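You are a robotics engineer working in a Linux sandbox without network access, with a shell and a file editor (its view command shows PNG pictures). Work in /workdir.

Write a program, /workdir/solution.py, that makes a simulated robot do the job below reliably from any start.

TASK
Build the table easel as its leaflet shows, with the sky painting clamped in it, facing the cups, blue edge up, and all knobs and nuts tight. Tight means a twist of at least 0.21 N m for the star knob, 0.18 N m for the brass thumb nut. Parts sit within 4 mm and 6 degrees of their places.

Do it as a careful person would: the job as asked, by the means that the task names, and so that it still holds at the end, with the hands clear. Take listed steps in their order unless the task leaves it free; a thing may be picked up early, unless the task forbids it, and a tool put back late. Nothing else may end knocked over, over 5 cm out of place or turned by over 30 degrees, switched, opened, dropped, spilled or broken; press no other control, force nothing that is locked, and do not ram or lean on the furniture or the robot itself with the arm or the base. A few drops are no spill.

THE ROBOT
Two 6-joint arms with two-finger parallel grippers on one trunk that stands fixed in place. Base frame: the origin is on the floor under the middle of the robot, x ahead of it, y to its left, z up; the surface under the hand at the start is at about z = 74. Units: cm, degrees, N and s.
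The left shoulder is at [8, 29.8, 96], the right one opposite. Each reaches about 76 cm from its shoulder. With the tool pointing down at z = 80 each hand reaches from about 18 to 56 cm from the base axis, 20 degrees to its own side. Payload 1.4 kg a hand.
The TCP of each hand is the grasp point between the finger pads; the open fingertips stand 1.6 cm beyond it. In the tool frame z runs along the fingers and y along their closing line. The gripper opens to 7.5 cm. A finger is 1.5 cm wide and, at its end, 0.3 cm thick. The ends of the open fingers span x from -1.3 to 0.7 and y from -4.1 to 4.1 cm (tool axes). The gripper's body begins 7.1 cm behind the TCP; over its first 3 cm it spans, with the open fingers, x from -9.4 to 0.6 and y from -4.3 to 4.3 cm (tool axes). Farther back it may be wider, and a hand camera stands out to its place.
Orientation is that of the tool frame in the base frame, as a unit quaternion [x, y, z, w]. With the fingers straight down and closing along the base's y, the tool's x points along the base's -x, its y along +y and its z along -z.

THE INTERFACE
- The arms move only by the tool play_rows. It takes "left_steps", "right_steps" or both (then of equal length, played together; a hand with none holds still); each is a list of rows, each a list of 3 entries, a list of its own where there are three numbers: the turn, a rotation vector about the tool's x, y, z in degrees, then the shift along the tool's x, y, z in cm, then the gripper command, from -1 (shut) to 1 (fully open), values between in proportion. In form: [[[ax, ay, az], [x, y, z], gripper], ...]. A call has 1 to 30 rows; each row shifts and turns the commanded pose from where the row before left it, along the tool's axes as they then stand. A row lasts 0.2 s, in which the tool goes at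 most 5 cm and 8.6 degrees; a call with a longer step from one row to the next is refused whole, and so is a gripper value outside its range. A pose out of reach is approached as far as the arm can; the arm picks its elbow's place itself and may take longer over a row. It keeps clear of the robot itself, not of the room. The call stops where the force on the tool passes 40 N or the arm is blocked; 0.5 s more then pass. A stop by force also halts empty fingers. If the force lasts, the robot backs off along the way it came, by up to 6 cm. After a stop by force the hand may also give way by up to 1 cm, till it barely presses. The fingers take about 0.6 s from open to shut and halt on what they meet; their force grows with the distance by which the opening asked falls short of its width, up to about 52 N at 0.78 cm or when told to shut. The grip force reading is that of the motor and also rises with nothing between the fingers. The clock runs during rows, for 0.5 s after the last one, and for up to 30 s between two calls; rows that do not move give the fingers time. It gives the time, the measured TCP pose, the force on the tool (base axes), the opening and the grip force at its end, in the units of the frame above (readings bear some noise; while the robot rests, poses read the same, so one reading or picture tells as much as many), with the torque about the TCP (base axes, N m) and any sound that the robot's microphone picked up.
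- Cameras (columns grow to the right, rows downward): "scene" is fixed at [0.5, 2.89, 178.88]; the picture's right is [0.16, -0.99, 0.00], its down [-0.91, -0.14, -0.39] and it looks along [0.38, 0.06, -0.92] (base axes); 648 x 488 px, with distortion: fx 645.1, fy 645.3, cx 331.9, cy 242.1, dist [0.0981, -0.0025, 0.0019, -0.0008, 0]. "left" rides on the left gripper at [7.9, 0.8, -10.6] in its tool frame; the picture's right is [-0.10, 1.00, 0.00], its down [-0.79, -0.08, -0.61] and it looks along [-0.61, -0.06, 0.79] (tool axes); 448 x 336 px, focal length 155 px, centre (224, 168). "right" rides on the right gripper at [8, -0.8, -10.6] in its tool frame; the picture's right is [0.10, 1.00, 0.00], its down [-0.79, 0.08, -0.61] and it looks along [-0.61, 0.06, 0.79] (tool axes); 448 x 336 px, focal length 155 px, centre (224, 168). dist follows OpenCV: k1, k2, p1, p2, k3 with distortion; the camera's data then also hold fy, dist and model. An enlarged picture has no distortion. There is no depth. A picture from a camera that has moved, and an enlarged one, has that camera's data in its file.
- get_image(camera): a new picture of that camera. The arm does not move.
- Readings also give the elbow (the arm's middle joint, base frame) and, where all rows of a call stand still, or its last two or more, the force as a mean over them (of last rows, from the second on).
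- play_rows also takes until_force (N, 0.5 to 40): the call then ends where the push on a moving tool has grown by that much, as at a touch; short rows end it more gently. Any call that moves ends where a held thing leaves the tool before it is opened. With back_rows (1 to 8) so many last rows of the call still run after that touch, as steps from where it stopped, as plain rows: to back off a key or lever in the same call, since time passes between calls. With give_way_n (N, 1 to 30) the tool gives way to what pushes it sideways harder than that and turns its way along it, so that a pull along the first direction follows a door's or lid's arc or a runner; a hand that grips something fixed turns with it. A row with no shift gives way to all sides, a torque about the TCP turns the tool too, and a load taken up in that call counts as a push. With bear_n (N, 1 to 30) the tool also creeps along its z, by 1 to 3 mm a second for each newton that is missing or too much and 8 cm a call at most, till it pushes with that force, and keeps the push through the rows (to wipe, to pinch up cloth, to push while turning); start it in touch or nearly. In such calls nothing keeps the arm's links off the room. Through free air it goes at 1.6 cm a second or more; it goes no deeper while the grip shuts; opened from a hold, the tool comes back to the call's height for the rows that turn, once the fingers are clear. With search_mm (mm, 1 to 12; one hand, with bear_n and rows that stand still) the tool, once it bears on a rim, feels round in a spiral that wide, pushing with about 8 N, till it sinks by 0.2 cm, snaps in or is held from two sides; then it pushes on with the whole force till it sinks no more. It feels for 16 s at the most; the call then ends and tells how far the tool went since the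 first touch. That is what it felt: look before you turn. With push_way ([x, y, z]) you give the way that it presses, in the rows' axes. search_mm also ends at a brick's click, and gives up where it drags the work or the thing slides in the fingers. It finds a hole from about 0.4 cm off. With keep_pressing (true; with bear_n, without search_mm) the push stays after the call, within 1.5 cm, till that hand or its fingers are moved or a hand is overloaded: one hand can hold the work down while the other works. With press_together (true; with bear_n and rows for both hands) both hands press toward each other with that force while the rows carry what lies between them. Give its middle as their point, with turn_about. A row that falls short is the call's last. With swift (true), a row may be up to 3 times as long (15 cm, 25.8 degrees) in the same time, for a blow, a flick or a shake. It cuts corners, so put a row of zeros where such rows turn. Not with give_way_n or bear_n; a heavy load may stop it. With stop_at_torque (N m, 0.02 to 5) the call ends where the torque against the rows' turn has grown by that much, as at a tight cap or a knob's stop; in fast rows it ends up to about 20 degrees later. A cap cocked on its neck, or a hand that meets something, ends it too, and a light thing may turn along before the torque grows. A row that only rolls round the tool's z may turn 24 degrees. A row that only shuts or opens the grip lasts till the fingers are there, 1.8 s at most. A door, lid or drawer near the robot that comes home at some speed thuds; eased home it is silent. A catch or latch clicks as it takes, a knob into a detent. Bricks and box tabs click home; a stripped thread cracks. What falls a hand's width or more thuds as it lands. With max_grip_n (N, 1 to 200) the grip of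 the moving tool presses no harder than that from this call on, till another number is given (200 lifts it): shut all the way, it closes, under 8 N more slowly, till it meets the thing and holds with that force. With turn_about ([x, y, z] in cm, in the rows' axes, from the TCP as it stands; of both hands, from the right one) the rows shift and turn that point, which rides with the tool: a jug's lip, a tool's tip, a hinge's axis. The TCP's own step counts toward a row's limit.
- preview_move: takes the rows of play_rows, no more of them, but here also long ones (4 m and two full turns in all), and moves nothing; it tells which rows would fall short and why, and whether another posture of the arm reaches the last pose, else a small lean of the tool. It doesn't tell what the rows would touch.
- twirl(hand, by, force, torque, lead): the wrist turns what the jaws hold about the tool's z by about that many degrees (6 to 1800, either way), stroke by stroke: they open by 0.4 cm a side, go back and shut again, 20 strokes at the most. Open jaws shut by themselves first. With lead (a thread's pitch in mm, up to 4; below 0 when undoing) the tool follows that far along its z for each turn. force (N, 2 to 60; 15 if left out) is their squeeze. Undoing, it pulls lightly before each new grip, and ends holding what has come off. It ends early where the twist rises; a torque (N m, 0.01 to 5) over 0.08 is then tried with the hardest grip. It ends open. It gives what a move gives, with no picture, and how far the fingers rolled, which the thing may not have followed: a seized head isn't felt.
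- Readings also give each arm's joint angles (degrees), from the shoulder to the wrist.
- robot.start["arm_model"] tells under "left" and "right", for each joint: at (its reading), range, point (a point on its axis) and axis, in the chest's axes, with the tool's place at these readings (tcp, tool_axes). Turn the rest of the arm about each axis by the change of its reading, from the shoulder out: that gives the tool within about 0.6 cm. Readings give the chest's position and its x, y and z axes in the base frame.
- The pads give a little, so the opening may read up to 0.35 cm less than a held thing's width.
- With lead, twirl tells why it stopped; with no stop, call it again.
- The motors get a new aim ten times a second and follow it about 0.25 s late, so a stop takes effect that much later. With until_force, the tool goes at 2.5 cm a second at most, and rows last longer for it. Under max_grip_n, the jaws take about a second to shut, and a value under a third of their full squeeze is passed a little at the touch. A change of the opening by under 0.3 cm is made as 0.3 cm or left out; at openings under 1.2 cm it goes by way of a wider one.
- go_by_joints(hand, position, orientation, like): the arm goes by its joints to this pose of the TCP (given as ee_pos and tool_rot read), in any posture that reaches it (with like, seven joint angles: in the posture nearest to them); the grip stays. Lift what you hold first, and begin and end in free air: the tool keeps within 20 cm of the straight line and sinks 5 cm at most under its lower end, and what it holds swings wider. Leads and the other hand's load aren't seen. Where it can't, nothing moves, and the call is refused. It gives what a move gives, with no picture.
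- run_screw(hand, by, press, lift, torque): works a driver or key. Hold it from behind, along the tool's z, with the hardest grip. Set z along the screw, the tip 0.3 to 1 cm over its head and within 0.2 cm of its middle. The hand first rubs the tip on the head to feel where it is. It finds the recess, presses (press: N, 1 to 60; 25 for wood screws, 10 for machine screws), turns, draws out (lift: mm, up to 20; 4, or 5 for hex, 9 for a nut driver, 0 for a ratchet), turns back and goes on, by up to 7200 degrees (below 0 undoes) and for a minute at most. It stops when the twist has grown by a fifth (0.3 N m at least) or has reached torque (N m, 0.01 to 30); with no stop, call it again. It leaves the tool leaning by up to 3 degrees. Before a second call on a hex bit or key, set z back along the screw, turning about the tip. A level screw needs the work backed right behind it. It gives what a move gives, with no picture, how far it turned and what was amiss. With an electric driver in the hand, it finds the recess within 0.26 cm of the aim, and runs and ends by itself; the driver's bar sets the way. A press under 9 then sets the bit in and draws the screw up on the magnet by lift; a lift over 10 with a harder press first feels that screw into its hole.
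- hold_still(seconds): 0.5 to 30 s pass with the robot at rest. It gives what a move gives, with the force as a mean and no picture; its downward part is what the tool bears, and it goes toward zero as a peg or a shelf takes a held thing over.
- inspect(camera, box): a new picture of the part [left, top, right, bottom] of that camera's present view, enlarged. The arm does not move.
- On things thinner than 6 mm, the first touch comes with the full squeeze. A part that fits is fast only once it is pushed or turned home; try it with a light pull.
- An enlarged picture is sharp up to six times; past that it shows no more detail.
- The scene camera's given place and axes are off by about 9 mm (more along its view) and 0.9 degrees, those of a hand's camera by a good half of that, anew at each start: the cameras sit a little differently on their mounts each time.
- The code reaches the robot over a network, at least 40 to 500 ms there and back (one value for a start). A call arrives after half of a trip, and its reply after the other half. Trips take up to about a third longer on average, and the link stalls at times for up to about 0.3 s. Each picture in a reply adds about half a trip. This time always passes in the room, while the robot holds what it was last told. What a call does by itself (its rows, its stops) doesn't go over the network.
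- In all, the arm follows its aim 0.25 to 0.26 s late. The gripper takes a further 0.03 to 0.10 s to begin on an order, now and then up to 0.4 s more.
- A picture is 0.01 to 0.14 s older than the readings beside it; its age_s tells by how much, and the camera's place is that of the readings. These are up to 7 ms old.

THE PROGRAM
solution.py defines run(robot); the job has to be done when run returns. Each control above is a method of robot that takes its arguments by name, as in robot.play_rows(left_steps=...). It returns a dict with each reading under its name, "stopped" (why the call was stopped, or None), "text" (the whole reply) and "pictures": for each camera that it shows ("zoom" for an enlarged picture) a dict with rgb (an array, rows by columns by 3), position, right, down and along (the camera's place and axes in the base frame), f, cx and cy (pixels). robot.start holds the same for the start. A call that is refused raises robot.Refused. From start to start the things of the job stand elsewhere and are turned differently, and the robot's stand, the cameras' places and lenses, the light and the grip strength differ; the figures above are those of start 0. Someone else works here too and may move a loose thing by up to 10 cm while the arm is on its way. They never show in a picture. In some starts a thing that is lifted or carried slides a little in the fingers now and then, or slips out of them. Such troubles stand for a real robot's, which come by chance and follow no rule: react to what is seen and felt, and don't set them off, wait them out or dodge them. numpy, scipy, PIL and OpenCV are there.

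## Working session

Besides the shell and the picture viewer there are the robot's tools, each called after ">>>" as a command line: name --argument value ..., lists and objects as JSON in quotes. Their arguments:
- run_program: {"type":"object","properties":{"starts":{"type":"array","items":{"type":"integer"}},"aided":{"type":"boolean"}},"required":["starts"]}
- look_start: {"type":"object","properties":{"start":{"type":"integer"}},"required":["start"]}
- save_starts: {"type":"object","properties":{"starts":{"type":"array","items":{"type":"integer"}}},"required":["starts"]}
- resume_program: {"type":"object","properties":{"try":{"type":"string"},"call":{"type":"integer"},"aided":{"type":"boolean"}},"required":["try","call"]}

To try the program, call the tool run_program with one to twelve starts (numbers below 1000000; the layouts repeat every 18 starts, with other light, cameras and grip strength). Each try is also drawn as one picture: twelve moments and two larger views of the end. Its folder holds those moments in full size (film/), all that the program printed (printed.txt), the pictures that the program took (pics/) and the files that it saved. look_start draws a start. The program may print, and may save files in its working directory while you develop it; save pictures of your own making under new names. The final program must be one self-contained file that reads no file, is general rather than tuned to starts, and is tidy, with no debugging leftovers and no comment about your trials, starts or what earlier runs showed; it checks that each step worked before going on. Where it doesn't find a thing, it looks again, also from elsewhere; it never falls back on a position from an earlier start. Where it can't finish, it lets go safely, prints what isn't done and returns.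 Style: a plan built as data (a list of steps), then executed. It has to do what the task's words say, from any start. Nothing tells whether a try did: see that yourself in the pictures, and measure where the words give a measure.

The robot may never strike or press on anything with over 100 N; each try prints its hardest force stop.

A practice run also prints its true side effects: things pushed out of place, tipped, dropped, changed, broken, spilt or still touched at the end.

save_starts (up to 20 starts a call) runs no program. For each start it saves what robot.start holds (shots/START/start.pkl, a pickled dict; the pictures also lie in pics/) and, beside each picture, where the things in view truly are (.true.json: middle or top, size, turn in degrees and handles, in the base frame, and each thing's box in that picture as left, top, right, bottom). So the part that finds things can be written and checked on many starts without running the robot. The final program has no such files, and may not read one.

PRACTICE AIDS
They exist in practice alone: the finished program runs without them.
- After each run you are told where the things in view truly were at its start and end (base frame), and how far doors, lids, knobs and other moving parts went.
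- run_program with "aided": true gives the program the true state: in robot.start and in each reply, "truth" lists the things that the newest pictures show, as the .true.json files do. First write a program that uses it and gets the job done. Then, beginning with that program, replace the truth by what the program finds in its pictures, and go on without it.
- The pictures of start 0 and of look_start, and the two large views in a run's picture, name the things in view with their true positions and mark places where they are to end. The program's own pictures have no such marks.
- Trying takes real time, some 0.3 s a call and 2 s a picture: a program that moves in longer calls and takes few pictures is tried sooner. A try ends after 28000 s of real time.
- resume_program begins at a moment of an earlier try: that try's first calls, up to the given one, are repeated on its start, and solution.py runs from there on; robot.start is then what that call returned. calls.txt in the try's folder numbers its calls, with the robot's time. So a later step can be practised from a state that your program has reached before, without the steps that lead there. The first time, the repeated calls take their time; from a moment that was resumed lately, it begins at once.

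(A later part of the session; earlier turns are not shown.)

>>> run_program --starts '[163,170,171,173,175,174,176,177]' --aided true

```text
start 163: the program ran to its end; ended at 2732 s after 1278 calls; force stops 0; side effects: none; picture: runs/043_start163/film.png
truly, at the start (base frame, cm): easel base middle [38.9, 10.4, 77.5], turned 95.0 degrees; foot beam middle [53.0, 10.1, 75.8], turned -95.0 degrees; easel upright middle [45.9, 27.5, 74.9], turned -94.0 degrees; ledge peg middle [48.1, 47.4, 76.4], turned -57.0 degrees; dipper cup middle [33.6, -24.5, 75.7], turned 63.0 degrees; easel upright middle [42.9, 33.0, 74.9], turned -95.0 degrees; ledge peg middle [68.9, 24.3, 76.4], turned -44.0 degrees; dipper cup middle [44.4, -29.4, 75.7], turned 17.0 degrees; canvas ledge middle [42.7, 39.8, 76.0], turned -2.0 degrees; sky painting middle [60.8, -15.9, 81.3], turned -89.0 degrees; top clamp middle [46.4, -13.8, 75.1], turned -102.0 degrees; head rail middle [32.1, -11.3, 74.6], turned -95.0 degrees; star knob middle [55.0, -23.3, 74.7], turned -78.0 degrees; brass thumb nut middle [59.7, 33.0, 74.7], turned 20.0 degrees; star knob middle [55.9, -7.7, 74.7], turned 21.0 degrees; brass thumb nut middle [62.3, 4.0, 74.7], turned 58.0 degrees
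truly, at the end (base frame, cm): easel base middle [38.4, 9.5, 77.5], turned -70.0 degrees; foot beam middle [41.9, 10.7, 77.8], turned 110.0 degrees; easel upright middle [40.1, 15.4, 89.1], turned -70.0 degrees; ledge peg middle [42.8, 5.7, 81.2], turned 114.0 degrees; dipper cup middle [37.1, 1.5, 76.7], turned 142.0 degrees; easel upright middle [43.5, 6.0, 89.1], turned -70.0 degrees; ledge peg middle [39.4, 15.1, 81.2], turned 111.0 degrees; dipper cup middle [32.2, 14.7, 76.7], turned 98.0 degrees; canvas ledge middle [40.8, 10.3, 83.8], turned -70.0 degrees; sky painting middle [39.9, 9.8, 90.5], turned -70.0 degrees; top clamp middle [40.8, 10.3, 97.5], turned -70.0 degrees; head rail middle [41.7, 10.7, 100.4], turned -71.0 degrees; star knob middle [38.5, 20.2, 80.3], turned 137.0 degrees; brass thumb nut middle [40.0, 15.3, 101.7], turned -26.0 degrees; star knob middle [45.3, 1.4, 80.3], turned -110.0 degrees; brass thumb nut middle [43.4, 5.9, 101.7], turned 59.0 degrees
The easel is built.

start 170: the program ran to its end; ended at 1537 s after 650 calls; force stops 0; side effects: none; picture: runs/043_start170/film.png
truly, at the start (base frame, cm): easel base middle [42.3, 16.6, 77.5], turned -85.0 degrees; foot beam middle [27.9, 18.0, 75.8], turned -96.0 degrees; easel upright middle [46.7, 32.9, 74.9], turned -92.0 degrees; ledge peg middle [61.1, 26.6, 76.4], turned 99.0 degrees; dipper cup middle [31.9, -22.8, 75.7], turned -101.0 degrees; easel upright middle [40.6, 38.2, 74.9], turned -90.0 degrees; ledge peg middle [51.7, 49.9, 76.4], turned -171.0 degrees; dipper cup middle [35.7, -14.7, 75.7], turned -110.0 degrees; canvas ledge middle [36.8, 44.9, 76.0], turned -6.0 degrees; sky painting middle [54.8, -14.8, 81.3], turned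 -70.0 degrees; top clamp middle [44.5, -10.5, 75.1], turned -90.0 degrees; head rail middle [27.3, -8.0, 74.6], turned -100.0 degrees; star knob middle [35.2, -2.0, 74.7], turned 19.0 degrees; brass thumb nut middle [59.9, 13.7, 74.7], turned -42.0 degrees; star knob middle [65.2, 1.5, 74.7], turned 113.0 degrees; brass thumb nut middle [56.4, 1.8, 74.7], turned 8.0 degrees
truly, at the end (base frame, cm): easel base middle [43.3, 17.2, 77.5], turned -88.0 degrees; foot beam middle [47.0, 17.4, 77.8], turned -88.0 degrees; easel upright middle [46.9, 22.4, 89.1], turned -88.0 degrees; ledge peg middle [61.1, 26.6, 76.4], turned 99.0 degrees; dipper cup middle [31.9, -22.8, 75.7], turned -101.0 degrees; easel upright middle [47.2, 12.4, 89.1], turned -88.0 degrees; ledge peg middle [46.4, 12.3, 81.2], turned 100.0 degrees; dipper cup middle [35.7, -14.7, 75.7], turned -110.0 degrees; canvas ledge middle [36.8, 44.9, 76.0], turned -6.0 degrees; sky painting middle [54.8, -14.8, 81.3], turned -70.0 degrees; top clamp middle [44.5, -10.5, 75.1], turned -90.0 degrees; head rail middle [27.3, -8.0, 74.6], turned -100.0 degrees; star knob middle [46.8, 27.3, 80.3], turned 21.0 degrees; brass thumb nut middle [59.9, 13.7, 74.7], turned -42.0 degrees; star knob middle [47.4, 7.3, 80.3], turned 107.0 degrees; brass thumb nut middle [56.4, 1.8, 74.7], turned 8.0 degrees
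Stopped, because no hand can bring the peg to its seat. Not done: mount left peg; mount ledge; mount painting; mount top clamp; mount head rail; mount left nut; tighten left nut; mount right nut; tighten right nut; mount left cup; mount right cup.

start 171: the program ran to its end; ended at 2997 s after 1252 calls; force stops 0; side effects: none; picture: runs/043_start171/film.png
truly, at the start (base frame, cm): easel base middle [44.1, 16.3, 77.5], turned -88.0 degrees; foot beam middle [26.5, 17.3, 75.8], turned -86.0 degrees; easel upright middle [40.6, 33.0, 74.9], turned -90.0 degrees; ledge peg middle [32.1, 15.0, 76.4], turned 45.0 degrees; dipper cup middle [26.2, -19.7, 75.7], turned -12.0 degrees; easel upright middle [40.0, 36.8, 74.9], turned -92.0 degrees; ledge peg middle [58.9, -1.5, 76.4], turned -20.0 degrees; dipper cup middle [37.7, -21.5, 75.7], turned 152.0 degrees; canvas ledge middle [38.3, 48.4, 76.0], turned 11.0 degrees; sky painting middle [67.2, -7.0, 81.3], turned -117.0 degrees; top clamp middle [48.9, -10.1, 75.1], turned -71.0 degrees; head rail middle [27.8, -8.7, 74.6], turned -95.0 degrees; star knob middle [39.3, -2.3, 74.7], turned 93.0 degrees; brass thumb nut middle [56.7, 3.9, 74.7], turned 119.0 degrees; star knob middle [60.2, -20.2, 74.7], turned -136.0 degrees; brass thumb nut middle [56.8, 37.5, 74.7], turned 68.0 degrees
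truly, at the end (base frame, cm): easel base middle [40.1, 8.0, 77.5], turned -130.0 degrees; foot beam middle [43.0, 5.6, 77.8], turned -130.0 degrees; easel upright middle [46.1, 9.4, 89.1], turned -130.0 degrees; ledge peg middle [39.2, 2.3, 81.2], turned 49.0 degrees; dipper cup middle [32.5, 5.2, 76.7], turned 23.0 degrees; easel upright middle [39.7, 1.8, 89.1], turned -131.0 degrees; ledge peg middle [45.6, 9.9, 81.2], turned 51.0 degrees; dipper cup middle [41.6, 15.8, 76.7], turned 173.0 degrees; canvas ledge middle [42.1, 6.3, 83.8], turned -130.0 degrees; sky painting middle [41.4, 7.1, 90.5], turned -130.0 degrees; top clamp middle [42.1, 6.3, 97.5], turned -130.0 degrees; head rail middle [42.9, 5.7, 100.4], turned -130.0 degrees; star knob middle [49.4, 13.2, 80.3], turned 147.0 degrees; brass thumb nut middle [39.7, 1.9, 101.7], turned 108.0 degrees; star knob middle [36.5, -2.1, 80.3], turned -130.0 degrees; brass thumb nut middle [46.1, 9.4, 101.7], turned 6.0 degrees
The easel is built.

start 173: the program ran to its end; ended at 283 s after 98 calls; force stops 0; side effects: none; picture: runs/043_start173/film.png
truly, at the start (base frame, cm): easel base middle [30.1, 7.1, 77.5], turned -88.0 degrees; foot beam middle [18.1, 13.3, 75.8], turned -88.0 degrees; easel upright middle [30.6, 28.0, 74.9], turned -90.0 degrees; ledge peg middle [44.3, 10.9, 76.4], turned 152.0 degrees; dipper cup middle [29.1, -30.4, 75.7], turned 78.0 degrees; easel upright middle [34.3, 35.2, 74.9], turned -90.0 degrees; ledge peg middle [53.9, 12.8, 76.4], turned -56.0 degrees; dipper cup middle [18.8, -25.9, 75.7], turned 119.0 degrees; canvas ledge middle [29.7, 43.3, 76.0], turned -167.0 degrees; sky painting middle [47.9, -16.6, 81.3], turned -75.0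 degrees; top clamp middle [35.9, -17.3, 75.1], turned -81.0 degrees; head rail middle [18.4, -11.8, 74.6], turned -96.0 degrees; star knob middle [50.8, 2.1, 74.7], turned 147.0 degrees; brass thumb nut middle [54.0, 22.1, 74.7], turned 130.0 degrees; star knob middle [42.1, 4.4, 74.7], turned -112.0 degrees; brass thumb nut middle [23.9, -13.7, 74.7], turned -141.0 degrees
truly, at the end (base frame, cm): easel base middle [30.1, 7.1, 77.5], turned -88.0 degrees; foot beam middle [16.4, 13.8, 75.8], turned -94.0 degrees; easel upright middle [30.6, 28.0, 74.9], turned -90.0 degrees; ledge peg middle [44.3, 10.9, 76.4], turned 152.0 degrees; dipper cup middle [29.1, -30.4, 75.7], turned 78.0 degrees; easel upright middle [34.3, 35.2, 74.9], turned -90.0 degrees; ledge peg middle [53.9, 12.8, 76.4], turned -56.0 degrees; dipper cup middle [18.8, -25.9, 75.7], turned 119.0 degrees; canvas ledge middle [29.7, 43.3, 76.0], turned -167.0 degrees; sky painting middle [47.9, -16.6, 81.3], turned -75.0 degrees; top clamp middle [35.9, -17.3, 75.1], turned -81.0 degrees; head rail middle [18.4, -11.8, 74.6], turned -96.0 degrees; star knob middle [50.8, 2.1, 74.7], turned 147.0 degrees; brass thumb nut middle [54.0, 22.1, 74.7], turned 130.0 degrees; star knob middle [42.1, 4.4, 74.7], turned -112.0 degrees; brass thumb nut middle [23.9, -13.7, 74.7], turned -141.0 degrees
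Stopped, because no hand can bring the beam to its seat. Not done: mount foot beam; mount left knob; tighten left knob; mount right knob; tighten right knob; mount right upright; mount left upright; mount right peg; mount left peg; mount ledge; mount painting; mount top clamp; mount head rail; mount left nut; tighten left nut; mount right nut; tighten right nut; mount left cup; mount right cup.

start 175: the program ran to its end; ended at 1447 s after 710 calls; force stops 0; side effects: none; picture: runs/043_start175/film.png
truly, at the start (base frame, cm): easel base middle [40.5, 3.1, 77.5], turned -96.0 degrees; foot beam middle [25.8, 5.8, 75.8], turned -88.0 degrees; easel upright middle [42.6, 22.2, 74.9], turned -93.0 degrees; ledge peg middle [63.2, -3.1, 76.4], turned 52.0 degrees; dipper cup middle [27.7, -27.8, 75.7], turned 9.0 degrees; easel upright middle [39.0, 27.7, 74.9], turned -88.0 degrees; ledge peg middle [60.7, 30.0, 76.4], turned 107.0 degrees; dipper cup middle [39.1, -22.4, 75.7], turned 67.0 degrees; canvas ledge middle [35.5, 38.0, 76.0], turned 9.0 degrees; sky painting middle [56.0, -22.5, 81.3], turned -86.0 degrees; top clamp middle [46.7, -23.8, 75.1], turned -88.0 degrees; head rail middle [27.0, -14.9, 74.6], turned -96.0 degrees; star knob middle [34.5, -30.2, 74.7], turned -179.0 degrees; brass thumb nut middle [58.0, -3.1, 74.7], turned 117.0 degrees; star knob middle [52.7, -4.0, 74.7], turned 20.0 degrees; brass thumb nut middle [68.4, -13.5, 74.7], turned -25.0 degrees
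truly, at the end (base frame, cm): easel base middle [36.6, 1.4, 77.5], turned -62.0 degrees; foot beam middle [39.9, 3.3, 77.8], turned -62.0 degrees; easel upright middle [37.5, 7.6, 89.1], turned -62.0 degrees; dipper cup middle [27.7, -27.8, 75.7], turned 9.0 degrees; easel upright middle [42.2, -1.2, 89.1], turned -62.0 degrees; dipper cup middle [39.1, -22.4, 75.7], turned 67.0 degrees; canvas ledge middle [38.9, 2.7, 83.9], turned -62.0 degrees; sky painting middle [56.0, -22.5, 81.3], turned -86.0 degrees; top clamp middle [46.7, -23.8, 75.1], turned -88.0 degrees; head rail middle [27.0, -14.9, 74.6], turned -96.0 degrees; brass thumb nut middle [58.0, -3.1, 74.7], turned 117.0 degrees; star knob middle [35.2, 12.0, 80.3], turned 50.0 degrees; brass thumb nut middle [68.4, -13.5, 74.7], turned -25.0 degrees; long stretcher bar middle [27.5, -74.0, 75.7], turned 90.0 degrees
Stopped, because no hand can bring the ledge to its seat. Not done: mount ledge; mount painting; mount top clamp; mount head rail; mount left nut; tighten left nut; mount right nut; tighten right nut; mount left cup; mount right cup.

start 174: the program ran to its end; ended at 2491 s after 1312 calls; force stops 0; side effects: none; picture: runs/043_start174/film.png
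truly, at the start (base frame, cm): easel base middle [40.6, 16.6, 77.5], turned -91.0 degrees; foot beam middle [22.0, 17.4, 75.8], turned -90.0 degrees; easel upright middle [41.8, 34.0, 74.9], turned -88.0 degrees; ledge peg middle [60.2, -1.2, 76.4], turned 69.0 degrees; dipper cup middle [25.9, -18.6, 75.7], turned 143.0 degrees; easel upright middle [35.6, 38.2, 74.9], turned -90.0 degrees; ledge peg middle [58.4, 4.7, 76.4], turned -95.0 degrees; dipper cup middle [36.3, -25.4, 75.7], turned 110.0 degrees; canvas ledge middle [35.6, 43.6, 76.0], turned 0.0 degrees; sky painting middle [49.1, -12.6, 81.3], turned -92.0 degrees; top clamp middle [39.5, -11.3, 75.1], turned 82.0 degrees; head rail middle [24.4, -5.4, 74.6], turned -92.0 degrees; star knob middle [31.4, -3.9, 74.7], turned 71.0 degrees; brass thumb nut middle [55.0, 15.6, 74.7], turned 171.0 degrees; star knob middle [29.3, 17.0, 74.7], turned 69.0 degrees; brass thumb nut middle [52.1, 2.7, 74.7], turned 126.0 degrees
truly, at the end (base frame, cm): easel base middle [39.9, 13.8, 77.5], turned -52.0 degrees; foot beam middle [42.7, 16.1, 77.8], turned -52.0 degrees; easel upright middle [39.6, 20.0, 89.1], turned -52.0 degrees; ledge peg middle [45.2, 11.7, 81.2], turned -50.0 degrees; dipper cup middle [41.1, 5.8, 76.7], turned -102.0 degrees; easel upright middle [45.7, 12.1, 89.1], turned -52.0 degrees; ledge peg middle [39.0, 19.5, 81.2], turned 130.0 degrees; dipper cup middle [32.5, 16.9, 76.7], turned -155.0 degrees; canvas ledge middle [41.8, 15.4, 83.8], turned -52.0 degrees; sky painting middle [41.3, 14.4, 90.5], turned -52.0 degrees; top clamp middle [41.8, 15.4, 97.5], turned -52.0 degrees; head rail middle [42.5, 16.0, 100.4], turned -52.0 degrees; star knob middle [49.0, 8.2, 80.3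], turned 20.0 degrees; brass thumb nut middle [45.6, 12.1, 101.7], turned -125.0 degrees; star knob middle [36.7, 24.0, 80.3], turned 109.0 degrees; brass thumb nut middle [39.5, 19.9, 101.7], turned 95.0 degrees
The easel is built.

start 176: the program ran to its end; ended at 2804 s after 1414 calls; force stops 0; side effects: none; picture: runs/043_start176/film.png
truly, at the start (base frame, cm): easel base middle [36.2, 4.0, 77.5], turned -91.0 degrees; foot beam middle [23.4, 8.2, 75.8], turned -83.0 degrees; easel upright middle [38.1, 23.5, 74.9], turned -91.0 degrees; ledge peg middle [53.4, 32.5, 76.4], turned 65.0 degrees; dipper cup middle [35.2, -35.5, 75.7], turned -162.0 degrees; easel upright middle [34.8, 28.2, 74.9], turned -93.0 degrees; ledge peg middle [48.7, 17.8, 76.4], turned 34.0 degrees; dipper cup middle [29.6, -19.8, 75.7], turned -89.0 degrees; canvas ledge middle [30.7, 38.4, 76.0], turned 171.0 degrees; sky painting middle [52.2, -23.7, 81.3], turned -69.0 degrees; top clamp middle [39.5, -22.6, 75.1], turned -83.0 degrees; head rail middle [21.0, -20.2, 74.6], turned -81.0 degrees; star knob middle [23.7, -8.7, 74.7], turned 84.0 degrees; brass thumb nut middle [54.5, -2.6, 74.7], turned 176.0 degrees; star knob middle [56.8, -8.0, 74.7], turned 134.0 degrees; brass thumb nut middle [47.2, 33.4, 74.7], turned 10.0 degrees
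truly, at the end (base frame, cm): easel base middle [39.7, 0.9, 77.5], turned -44.0 degrees; foot beam middle [42.4, 3.6, 77.8], turned -44.0 degrees; easel upright middle [38.7, 7.0, 89.1], turned -43.0 degrees; dipper cup middle [35.2, -35.5, 75.7], turned -162.0 degrees; dipper cup middle [45.2, -29.8, 75.7], turned -165.0 degrees; canvas ledge middle [41.6, 2.7, 83.8], turned -44.0 degrees; sky painting middle [41.0, 1.8, 90.5], turned -44.0 degrees; top clamp middle [41.5, 2.7, 97.5], turned -44.0 degrees; head rail middle [42.2, 3.4, 100.4], turned -44.0 degrees; star knob middle [35.1, 10.5, 80.3], turned 129.0 degrees; brass thumb nut middle [45.8, 0.0, 101.7], turned -171.0 degrees; brass thumb nut middle [38.6, 6.9, 101.7], turned -10.0 degrees; long stretcher bar middle [22.5, -74.0, 75.7], turned 90.0 degrees; short stretcher bar middle [30.5, -48.5, 75.7], turned -90.0 degrees; short stretcher bar middle [30.5, -41.5, 75.7], turned 90.0 degrees
Stopped, because no hand can bring the cup to its seat. Not done: mount left cup; mount right cup.

start 177: the program ran to its end; ended at 2628 s after 1373 calls; force stops 0; side effects: none; picture: runs/043_start177/film.png
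truly, at the start (base frame, cm): easel base middle [43.7, 5.0, 77.5], turned -90.0 degrees; foot beam middle [26.9, 6.6, 75.8], turned -90.0 degrees; easel upright middle [40.2, 23.4, 74.9], turned -90.0 degrees; ledge peg middle [33.0, 15.3, 76.4], turned 42.0 degrees; dipper cup middle [44.5, -30.8, 75.7], turned -178.0 degrees; easel upright middle [42.4, 29.3, 74.9], turned -92.0 degrees; ledge peg middle [53.7, 17.1, 76.4], turned -91.0 degrees; dipper cup middle [33.0, -35.0, 75.7], turned -2.0 degrees; canvas ledge middle [34.9, 36.1, 76.0], turned 5.0 degrees; sky painting middle [60.2, -9.1, 81.3], turned -56.0 degrees; top clamp middle [45.4, -18.2, 75.1], turned -77.0 degrees; head rail middle [29.1, -17.5, 74.6], turned -113.0 degrees; star knob middle [58.0, 4.6, 74.7], turned -154.0 degrees; brass thumb nut middle [55.9, 34.2, 74.7], turned 163.0 degrees; star knob middle [36.5, -28.6, 74.7], turned -144.0 degrees; brass thumb nut middle [63.3, 19.4, 74.7], turned -89.0 degrees
truly, at the end (base frame, cm): easel base middle [40.3, 0.1, 77.5], turned -80.0 degrees; foot beam middle [43.9, 0.7, 77.8], turned -80.0 degrees; dipper cup middle [35.2, 6.3, 76.7], turned -168.0 degrees; dipper cup middle [37.6, -7.6, 76.7], turned 83.0 degrees; canvas ledge middle [42.8, 0.5, 83.8], turned -80.0 degrees; sky painting middle [41.8, 0.2, 90.5], turned -80.0 degrees; top clamp middle [42.8, 0.5, 97.5], turned -80.0 degrees; head rail middle [43.7, 0.7, 100.4], turned -80.0 degrees; star knob middle [45.7, -9.2, 80.3], turned -161.0 degrees; brass thumb nut middle [42.9, 5.6, 101.7], turned 109.0 degrees; brass thumb nut middle [44.6, -4.2, 101.7], turned -142.0 degrees; long stretcher bar middle [27.5, -74.0, 75.7], turned 90.0 degrees
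The easel is built.
```

```bash
cd /workdir; sed -n '3p;6p;9p;12p;30p;60p' tmp/mon.txt | cut -c1-200; for s in 170 173; do echo "=== $s"; grep -E "STEP|TROUBLE|shift|touch|again|relay|choose|sweep" runs/043_start$s/log.txt | cut -c1-170 | uniq -f2 | tail -32; done
```

```text
17:18:24 Mem:            3984         874        2308          13        1069        3109 185 168 145 137 36 18 16 15 15 15 5 4  0.54 1.17 1.18 5/146 14448
17:19:24 Mem:            3984        2217        1049          13         985        1767 330 313 309 279 272 233 191 190 36 22 16 16  4.89 2.27 1.56 10/168 14513
17:20:24 Mem:            3984        2496         773          13         982        1487 395 320 318 303 292 279 258 248 36 21 16 15  7.32 3.37 1.97 11/168 14540
17:21:25 Mem:            3984        3117         178          13         956         866 419 402 401 401 378 362 351 340 36 21 16 15  8.57 4.44 2.43 10/167 14567
17:27:26 Mem:            3984        2884         591          13         778        1100 603 414 365 354 351 339 328 36 22 16 15 15  0.90 3.23 2.72 3/164 14742
17:37:28 Mem:            3984        2727         982          13         544        1257 456 415 376 354 352 340 329 36 21 16 15 15  4.86 3.00 2.50 5/161 15013
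=== 170
   0 #0 STEP 0 survey  cpu 1 real 0
  89 #30 STEP 1 mount foot beam cpu 66 real 273
  89 #30 choose beam 0.7 left 0
 188 #64 STEP 2 mount left knob cpu 71 real 346
 188 #64 choose knob 0.1 left 0
 258 #102 STEP 3 tighten left knob cpu 77 real 411
 496 #199 STEP 4 mount right knob cpu 84 real 622
 496 #199 choose knob 4.5 left 3
 586 #246 STEP 5 tighten right knob cpu 91 real 703
 820 #341 STEP 6 gather  cpu 98 real 942
 820 #341 STEP 7 face_easel  cpu 98 real 943
 820 #341 STEP 8 gather  cpu 232 real 1179
 820 #341 STEP 9 lay_ready  cpu 233 real 1180
 820 #341 relay upright inf inf
 820 #341 touch upright left [52.2  31.15 77.01] [ 43.6 162.6  -4.6] [[-0.0, 0.0, 0.0], [-5.3, 1.4, 0.0]]
 884 #360 again upright 0.96 [33.08 33.75 74.9 ] [-69.5  68.9 -68.9] [28.96 34.4  74.9 ] [-68.4  70.6 -70.6]
 884 #360 relay peg inf inf
 884 #360 relay ledge inf inf
 884 #360 relay nut inf inf
 884 #360 STEP 10 mount right upright cpu 247 real 1236
 884 #360 choose upright 4.6 left 6
1114 #471 STEP 11 mount left upright cpu 263 real 1488
1114 #471 choose upright 6.2 left 6
1269 #544 STEP 12 mount right peg cpu 274 real 1636
1269 #544 choose peg 2.9 left 1
1381 #594 STEP 13 mount left peg cpu 285 real 1747
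1381 #594 TROUBLE mount no hand can bring the peg to its seat
=== 173
   0 #0 STEP 0 survey  cpu 1 real 0
  87 #30 STEP 1 mount foot beam cpu 70 real 271
  87 #30 choose beam 6.3 left 4
 159 #49 TROUBLE mount the fingers did not close on the beam
 159 #49 choose beam 9.0 left 5
 180 #59 TROUBLE mount the beam is not where it was
 198 #70 again beam 1.01 [16.44 13.8  74.  ] [ 0.   0.  85.9] [16.39 13.79 74.  ] [ 0.  0. 86.]
 198 #70 TROUBLE mount no hand can bring the beam to its seat
```

```bash
cd /workdir && grep "place" runs/043_start170/log.txt | cut -c1-130; grep -v "  study" runs/043_start173/log.txt | sed -n '/STEP 1/,$p' | cut -c1-210 | head -70
```

```text
 820 #341 place [38. 14. 74.] [  0.   0. -60.] 44.7 72.7 ['nut']
 820 #341 place [40. 16. 74.] [  0.   0. -50.] 45.4 71.1 ['nut']
 820 #341 place [36. 10. 74.] [  0.   0. -70.] 46.2 90.1 ['nut']
 820 #341 place [42. 14. 74.] [  0.   0. -60.] 47.1 74.1 ['nut']
 820 #341 place [36. 16. 74.] [  0.   0. -50.] 47.2 73.9 ['nut']
 820 #341 place [40. 12. 74.] [  0.   0. -70.] 47.6 97.2 ['nut']
 820 #341 place [36. 12. 74.] [  0.   0. -50.] 47.7 74.9 ['nut']
 820 #341 place [36. 14. 74.] [  0.   0. -70.] 49.2 88.3 ['nut']
 820 #341 place [44. 16. 74.] [  0.   0. -50.] 50.0 83.3 ['nut']
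 820 #341 place [40. 20. 74.] [  0.   0. -50.] 55.8 79.6 ['upright', 'nut']
 820 #341 place [40. 16. 74.] [  0.   0. -70.] 56.1 81.1 ['nut']
 820 #341 place [40. 10. 74.] [  0.   0. -60.] 56.1 106.3 ['clamp', 'nut']
 820 #341 place [38.  6. 74.] [  0.   0. -70.] 56.4 92.1 ['clamp', 'nut']
 820 #341 place [40. 12. 74.] [  0.   0. -50.] 56.8 82.4 ['clamp', 'nut']
 820 #341 place [36. 20. 74.] [  0.   0. -50.] 57.0 74.3 ['upright', 'nut']
 820 #341 place [40.  6. 74.] [  0.   0. -60.] 57.1 106.5 ['clamp', 'nut']
 820 #341 place [36.  8. 74.] [  0.   0. -60.] 57.1 93.0 ['clamp', 'nut']
 820 #341 place [40.  8. 74.] [  0.   0. -50.] 57.3 106.8 ['clamp', 'nut']
 820 #341 place [40. 18. 74.] [  0.   0. -60.] 57.7 89.4 ['upright', 'nut']
 820 #341 place [36. 18. 74.] [  0.   0. -60.] 59.1 88.3 ['upright', 'nut']
 820 #341 place [38.  4. 74.] [  0.   0. -80.] 59.2 99.2 ['clamp', 'nut']
 820 #341 place [38. 12. 74.] [  0.   0. -80.] 59.3 94.3 ['nut']
 820 #341 place [40.  4. 74.] [  0.   0. -50.] 59.9 110.3 ['clamp', 'nut', 'nut']
 820 #341 place [42.  8. 74.] [  0.   0. -70.] 60.4 109.7 ['clamp', 'nut', 'nut']
 820 #341 place [44. 14. 74.] [  0.   0. -70.] 60.5 85.4 ['peg', 'nut']
  87 #30 STEP 1 mount foot beam cpu 70 real 271
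  87 #30 choose beam 6.3 left 4
 118 #31   play l 1  [  4.49  61.93 109.02] F [-0.2, -0.2, -0.3] M [0.01, 0.0, 0.01] gap 7.5 
 123 #32   play l 21  [19.16 21.17 82.52] F [-0.6, 0.3, 2.1] M [0.01, 0.01, -0.02] gap 7.5 
 123 #32 watch 1.25 [12.    6.83 93.44] [-157.2   65.1   27.7] [  1.89 -22.15  21.6 ]
 130 #33   play r 30  [21.22  4.79 94.86] F [1.7, 2.3, 1.6] M [-0.01, 0.03, -0.01] gap 7.5 
 132 #34   play r 4  [11.97  7.95 93.45] F [-0.2, -1.7, 1.1] M [-0.07, -0.04, 0.02] gap 7.5 
 137 #38   play l 15  [18.21 21.13 79.83] F [1.4, -0.7, -1.6] M [0.03, 0.02, -0.03] gap 7.5 
 140 #39   play l 10  [18.33 21.12 79.57] F [0.4, -0.2, 0.7] M [-0.02, -0.02, -0.01] gap 7.5 
 143 #40   play l 10  [18.35 21.24 79.72] F [0.7, -0.6, 0.0] M [-0.02, 0.03, -0.02] gap 7.5 
 143 #42 align [-0.15 -0.1  -0.1 ] [-0.1 -0.   0.1]
 147 #43   play l 10  [17.99 21.39 79.7 ] F [2.8, -0.8, -2.2] M [0.01, 0.02, 0.02] gap 7.5 
 150 #44   play l 10  [18.39 21.21 79.51] F [0.2, -0.9, 0.5] M [-0.03, -0.01, -0.02] gap 7.5 
 152 #45   play l 10  [18.25 21.32 79.59] F [0.7, -0.6, -0.6] M [-0.05, 0.01, -0.01] gap 7.5 
 154 #46   play l 14  [17.56 21.45 78.76] F [9.1, 8.8, 33.4] M [-1.05, -0.28, 0.36] gap 7.42 left hand out of reach, approached as far as the arm can: row 6 (row 6: the arm would meet the robot's body; short by
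 156 #47   play l 1 {'max_grip_n': 200} [16.2  21.73 78.98] F [3.7, 0.4, 22.5] M [0.17, -0.02, -0.02] gap 0.0 
 157 #48   play l 1  [16.61 18.99 79.5 ] F [4.0, -11.4, 27.4] M [0.88, 0.1, -0.16] gap 7.36 
 159 #49   play l 5  [18.7  21.2  79.42] F [-2.1, -0.3, 2.9] M [0.11, 0.06, 0.13] gap 7.48 
 159 #49 TROUBLE mount the fingers did not close on the beam
 159 #49 choose beam 9.0 left 5
 161 #50   play l 4  [20.88 22.54 78.81] F [-2.5, -0.4, 1.3] M [0.03, -0.02, 0.0] gap 7.5 
 168 #51   play r 30  [ 14.23 -60.93 107.1 ] F [1.0, -0.1, -1.2] M [-0.02, 0.0, -0.01] gap 7.5 
 169 #52   play r 4  [  5.43 -61.17 108.38] F [0.2, -0.5, -1.1] M [-0.08, -0.01, 0.04] gap 7.5 
 170 #53   play l 1  [20.93 22.54 78.82] F [-1.4, 0.1, 0.4] M [-0.03, -0.04, 0.02] gap 7.5 
 172 #54   play l 4  [19.22 21.43 82.63] F [2.5, -1.2, -1.0] M [-0.02, 0.02, 0.02] gap 7.5 
 172 #54 watch 1.26 [12.05  6.82 93.5 ] [-157.2   65.1   27.7] [  1.9  -22.16  21.6 ]
 179 #55   play r 30  [21.28  4.97 95.47] F [1.2, 1.9, 1.3] M [-0.03, 0.01, 0.0] gap 7.5 
 180 #56   play r 4  [12.07  8.25 94.23] F [-0.2, -1.4, 0.5] M [-0.02, 0.01, 0.01] gap 7.5 
 180 #59 seek beam 0.12605042016806722 0.9570815450643777
 180 #59 TROUBLE mount the beam is not where it was
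 189 #62   play l 21  [  3.97  61.73 108.85] F [0.0, -1.4, -2.8] M [0.04, -0.02, 0.01] gap 7.5 
 196 #63   play r 30  [ 15.29 -60.98 106.21] F [0.0, 0.4, -1.8] M [-0.06, -0.05, 0.04] gap 7.5 
 198 #64   play r 4  [  6.13 -61.32 107.77] F [1.1, -0.9, -0.4] M [-0.01, -0.01, 0.06] gap 7.5 
 198 #70 again beam 1.01 [16.44 13.8  74.  ] [ 0.   0.  85.9] [16.39 13.79 74.  ] [ 0.  0. 86.]
 198 #70 TROUBLE mount no hand can bring the beam to its seat
 198 #70 TROUBLE mount no hand can bring the beam to its seat
 198 #70 TROUBLE mount no hand can bring the beam to its seat
 232 #77   play l 15  [30.31 45.52 95.75] F [-0.9, -0.5, 1.4] M [-0.02, 0.01, 0.03] gap 7.5 
 236 #79   play l 13  [32.53 30.1  94.96] F [2.6, 0.4, 0.7] M [0.0, 0.03, 0.04] gap 7.5 
 240 #81   play l 11  [41.89 21.43 97.55] F [-4.4, 0.9, -1.2] M [0.0, 0.03, -0.03] gap 7.5 
 244 #83   play l 13  [31.11  1.57 95.57] F [1.1, -0.8, 0.3] M [-0.03, -0.03, -0.05] gap 7.5 
 248 #85   play l 16  [37.58  1.07 96.31] F [2.9, -2.7, 0.9] M [-0.02, 0.02, 0.01] gap 7.5 
 256 #87   play l 29  [  4.47  62.24 108.81] F [0.0, 2.9, 2.8] M [-0.01, 0.0, -0.04] gap 7.5 
 259 #88   play r 15  [ 30.77 -45.12  96.06] F [-1.1, 0.2, -0.3] M [0.03, -0.02, -0.04] gap 7.5 
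 263 #90   play r 13  [ 33.19 -29.64  95.05] F [2.3, 0.0, 0.1] M [-0.04, 0.02, -0.03] gap 7.5 
 267 #92   play r 11  [ 42.03 -21.56  97.31] F [-4.1, -2.3, -2.2] M [0.04, 0.0, 0.04] gap 7.5 
 271 #94   play r 13  [30.71 -2.28 94.87] F [1.1, -0.2, 1.4] M [0.0, -0.03, 0.06] gap 7.5 
 275 #96   play r 16  [37.93 -1.65 96.14] F [-4.9, -3.7, -2.3] M [0.03, -0.02, -0.04] gap 7.5 
 282 #98   play r 28  [  5.6  -61.17 108.13] F [0.0, -4.3, 3.0] M [0.0, 0.01, -0.02] gap 7.5 
 282 #98 TROUBLE mount no hand can bring the beam to its seat
 282 #98 TROUBLE mount no hand can bring the beam to its seat
 282 #98 TROUBLE mount no hand can bring the beam to its seat
 282 #98 END cpu 123 real 446
```

```bash
cd /workdir; ls runs | tail -12; wc -l src/*.py; grep -E "STEP|TROUBLE|shift|touch|again|relay|choose|entry|seated|Lost|lost" runs/043_start175/log.txt | cut -c1-220 | tail -60
```

```text
042_start155
042_start157
042_start160
042_start161
043_start163
043_start170
043_start171
043_start173
043_start174
043_start175
043_start176
043_start177
   160 src/a_geom.py
   142 src/b_shape.py
    88 src/c_parts.py
   228 src/d_view.py
   178 src/e_arm.py
    77 src/f_plan.py
   188 src/g_find.py
   273 src/h_shop.py
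   148 src/i_scout.py
   176 src/j_grasp.py
   324 src/k_carry.py
   465 src/l_build.py
    55 src/z_run.py
  2502 total
 431 #198 STEP 4 mount right knob cpu 86 real 580
 431 #198 choose knob 0.4 right 0
 470 #222 entry [0. 0.] 0.44999999999999996 1.1990414271861451 [-0.09  0.18  1.2 ] [ 0.6  0.7 -0.1]
 494 #239 entry [ 0.06 -0.08] 0.44999999999999996 0.6485827976141109 [-0.01  0.04  0.65] [ 0.2  0.1 -0.1]
 499 #247 seated right knob [ 0.   -0.03  0.78] [-0.1 -0.1 45. ] 0.8791208791208791 0.8791208791208791 [([40.9, 3.3, 77.5], -99.0, 0), ([43.1, -7.1, 81.1], 127.0, 0), ([46.1, 12.7, 80.3], 13.0, 0)]
 499 #247 STEP 5 tighten right knob cpu 94 real 645
 718 #348 STEP 6 gather  cpu 101 real 859
 718 #348 STEP 7 face_easel  cpu 102 real 859
 718 #348 shift base left 1 [36.  2. 74.] [  0.   0. -60.]
 791 #367 STEP 8 gather  cpu 156 real 974
 791 #367 STEP 9 lay_ready  cpu 157 real 975
 791 #367 relay ledge inf 2.0
 791 #367 shift ledge left 6 [48. 42. 74.] [0. 0. 0.]
 831 #386 relay clamp inf inf
 831 #386 STEP 10 mount right upright cpu 166 real 1022
 831 #386 choose upright 2.7 left 1
 892 #416 entry [-0.17 -0.06] 2.8 2.860871946496573 [0.1  0.15 2.86] [ 0.3 -0.1  0.3]
 904 #427 seated right upright [-0.01  0.   -0.  ] [-0.1 -0.1 -0.8] 0.9489795918367347 0.75 [([36.0, 1.7, 77.5], -60.0, 0), ([42.6, 22.2, 74.9], -93.0, 90), ([41.8, -0.6, 89.1], -60.0, 0)]
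 904 #428 STEP 11 mount left upright cpu 174 real 1114
 904 #428 choose upright 3.9 left 1
 965 #455 entry [-0.16 -0.07] 2.8 2.811385594229961 [0.09 0.18 2.81] [ 0.4 -0.3  0.3]
 976 #466 seated left upright [-0.03 -0.    0.02] [-0.  -0.3 -0.7] 0.9202898550724637 0.7021276595744681 [([36.0, 1.7, 77.5], -60.0, 0), ([36.8, 8.0, 89.1], -60.0, 0), ([41.8, -0.6, 89.1], -60.0, 0)]
 976 #467 STEP 12 mount right peg cpu 181 real 1195
 976 #467 choose peg 5.5 left 7
1054 #504 entry [0. 0.] 1.8 1.768348836592457 [-0.08 -0.04  1.77] [-0.1  0.1 -0.1]
1073 #520 seated right peg [-0.01 -0.08  0.06] [ -0.9  -1.1 -90. ] 0.8875739644970414 0.8875739644970414 [([36.0, 1.7, 77.5], -60.0, 0), ([63.2, -3.1, 76.4], 52.0, 0), ([41.2, -1.0, 81.2], -60.0, 91)]
1073 #520 STEP 13 mount left peg cpu 191 real 1291
1073 #520 choose peg 8.9 left 7
1142 #554 entry [0. 0.] 1.8 1.730004684136347 [-0.08  0.03  1.73] [0.2 0.2 0.2]
1160 #570 seated left peg [0.03 0.   0.05] [ -0.1  -0.2 -90. ] 0.7739130434782608 0.7739130434782608 [([36.1, 1.7, 77.5], -60.0, 0), ([36.2, 7.6, 81.2], -60.0, 91), ([41.2, -1.0, 81.2], -59.0, 91)]
1160 #570 STEP 14 mount ledge cpu 201 real 1388
1160 #570 choose ledge 1.7 left 2
1221 #594 entry [0. 0.] 16.7 16.55007270761881 [ 0.01  0.14 16.55] [-0.1  0.1  0.2]
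1247 #615 seated ledge [ 0.27  0.14 10.22] [ 0.   0.  -0.1] 0.1222707423580786 0.1222707423580786 [([36.6, 1.4, 77.5], -62.0, 0), ([38.9, 2.7, 83.9], -62.0, 1)]
1247 #617 seated ledge [ 0.27  0.15 10.22] [ 0.   0.  -0.1] 0.1400437636761488 0.13392857142857142 [([36.6, 1.4, 77.5], -62.0, 0), ([38.9, 2.7, 83.9], -62.0, 1)]
1247 #617 TROUBLE mount the ledge is not where it was
1260 #626 again ledge 0.16 [54.96 12.17 74.  ] [ -0.  -0. -90.] [39.16  2.7  74.  ] [  0.    0.  -61.8]
1269 #628 again ledge 0.16 [54.96 12.17 74.  ] [ -0.  -0. -90.] [39.16  2.7  74.  ] [  0.    0.  -61.8]
1274 #630 again ledge 0.19 [55.87  7.61 74.  ] [  0.    0.  -89.6] [39.16  2.7  74.  ] [  0.    0.  -61.8]
1278 #632 again ledge 0.2 [55.81  7.61 74.  ] [ -0.  -0. -90.] [39.16  2.7  74.  ] [  0.    0.  -61.8]
1289 #635 again ledge 0.21 [55.76  7.61 74.  ] [ -0.   -0.  -90.7] [39.16  2.7  74.  ] [  0.    0.  -61.8]
1293 #637 again ledge 0.24 [54.92  7.61 74.  ] [ -0.   -0.  -90.3] [39.16  2.7  74.  ] [  0.    0.  -61.8]
1298 #639 again ledge 0.19 [55.82  7.61 74.  ] [  0.    0.  -89.9] [39.16  2.7  74.  ] [  0.    0.  -61.8]
1303 #641 again ledge 0.25 [54.95  7.6  74.  ] [ -0.   -0.  -90.1] [39.16  2.7  74.  ] [  0.    0.  -61.8]
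1311 #648 again ledge 0.22 [55.81  7.62 74.  ] [ -0.  -0. -90.] [39.16  2.7  74.  ] [  0.    0.  -61.8]
1320 #650 again ledge 0.22 [55.81  7.62 74.  ] [ -0.  -0. -90.] [39.16  2.7  74.  ] [  0.    0.  -61.8]
1325 #652 again ledge 0.14 [55.   12.49 74.  ] [  0.    0.  -89.7] [39.16  2.7  74.  ] [  0.    0.  -61.8]
1330 #654 again ledge 0.16 [55.82  7.62 74.  ] [  0.    0.  -89.9] [39.16  2.7  74.  ] [  0.    0.  -61.8]
1336 #656 again ledge 0.17 [55.82  7.62 74.  ] [  0.    0.  -89.9] [39.16  2.7  74.  ] [  0.    0.  -61.8]
1345 #659 again ledge 0.17 [55.82  7.62 74.  ] [  0.    0.  -89.9] [39.16  2.7  74.  ] [  0.    0.  -61.8]
1351 #661 again ledge 0.15 [55.03 12.18 74.  ] [  0.    0.  -89.4] [39.16  2.7  74.  ] [  0.    0.  -61.8]
1356 #663 again ledge 0.17 [55.82  7.62 74.  ] [  0.    0.  -89.9] [39.16  2.7  74.  ] [  0.    0.  -61.8]
1361 #665 again ledge 0.17 [55.82  7.62 74.  ] [  0.    0.  -89.9] [39.16  2.7  74.  ] [  0.    0.  -61.8]
1367 #666 TROUBLE mount the ledge is nowhere to be seen
1406 #688 TROUBLE mount no hand can bring the ledge to its seat
1406 #688 TROUBLE mount no hand can bring the ledge to its seat
1406 #688 TROUBLE mount no hand can bring the ledge to its seat
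1447 #710 TROUBLE mount no hand can bring the ledge to its seat
1447 #710 TROUBLE mount no hand can bring the ledge to its seat
1447 #710 TROUBLE mount no hand can bring the ledge to its seat
```

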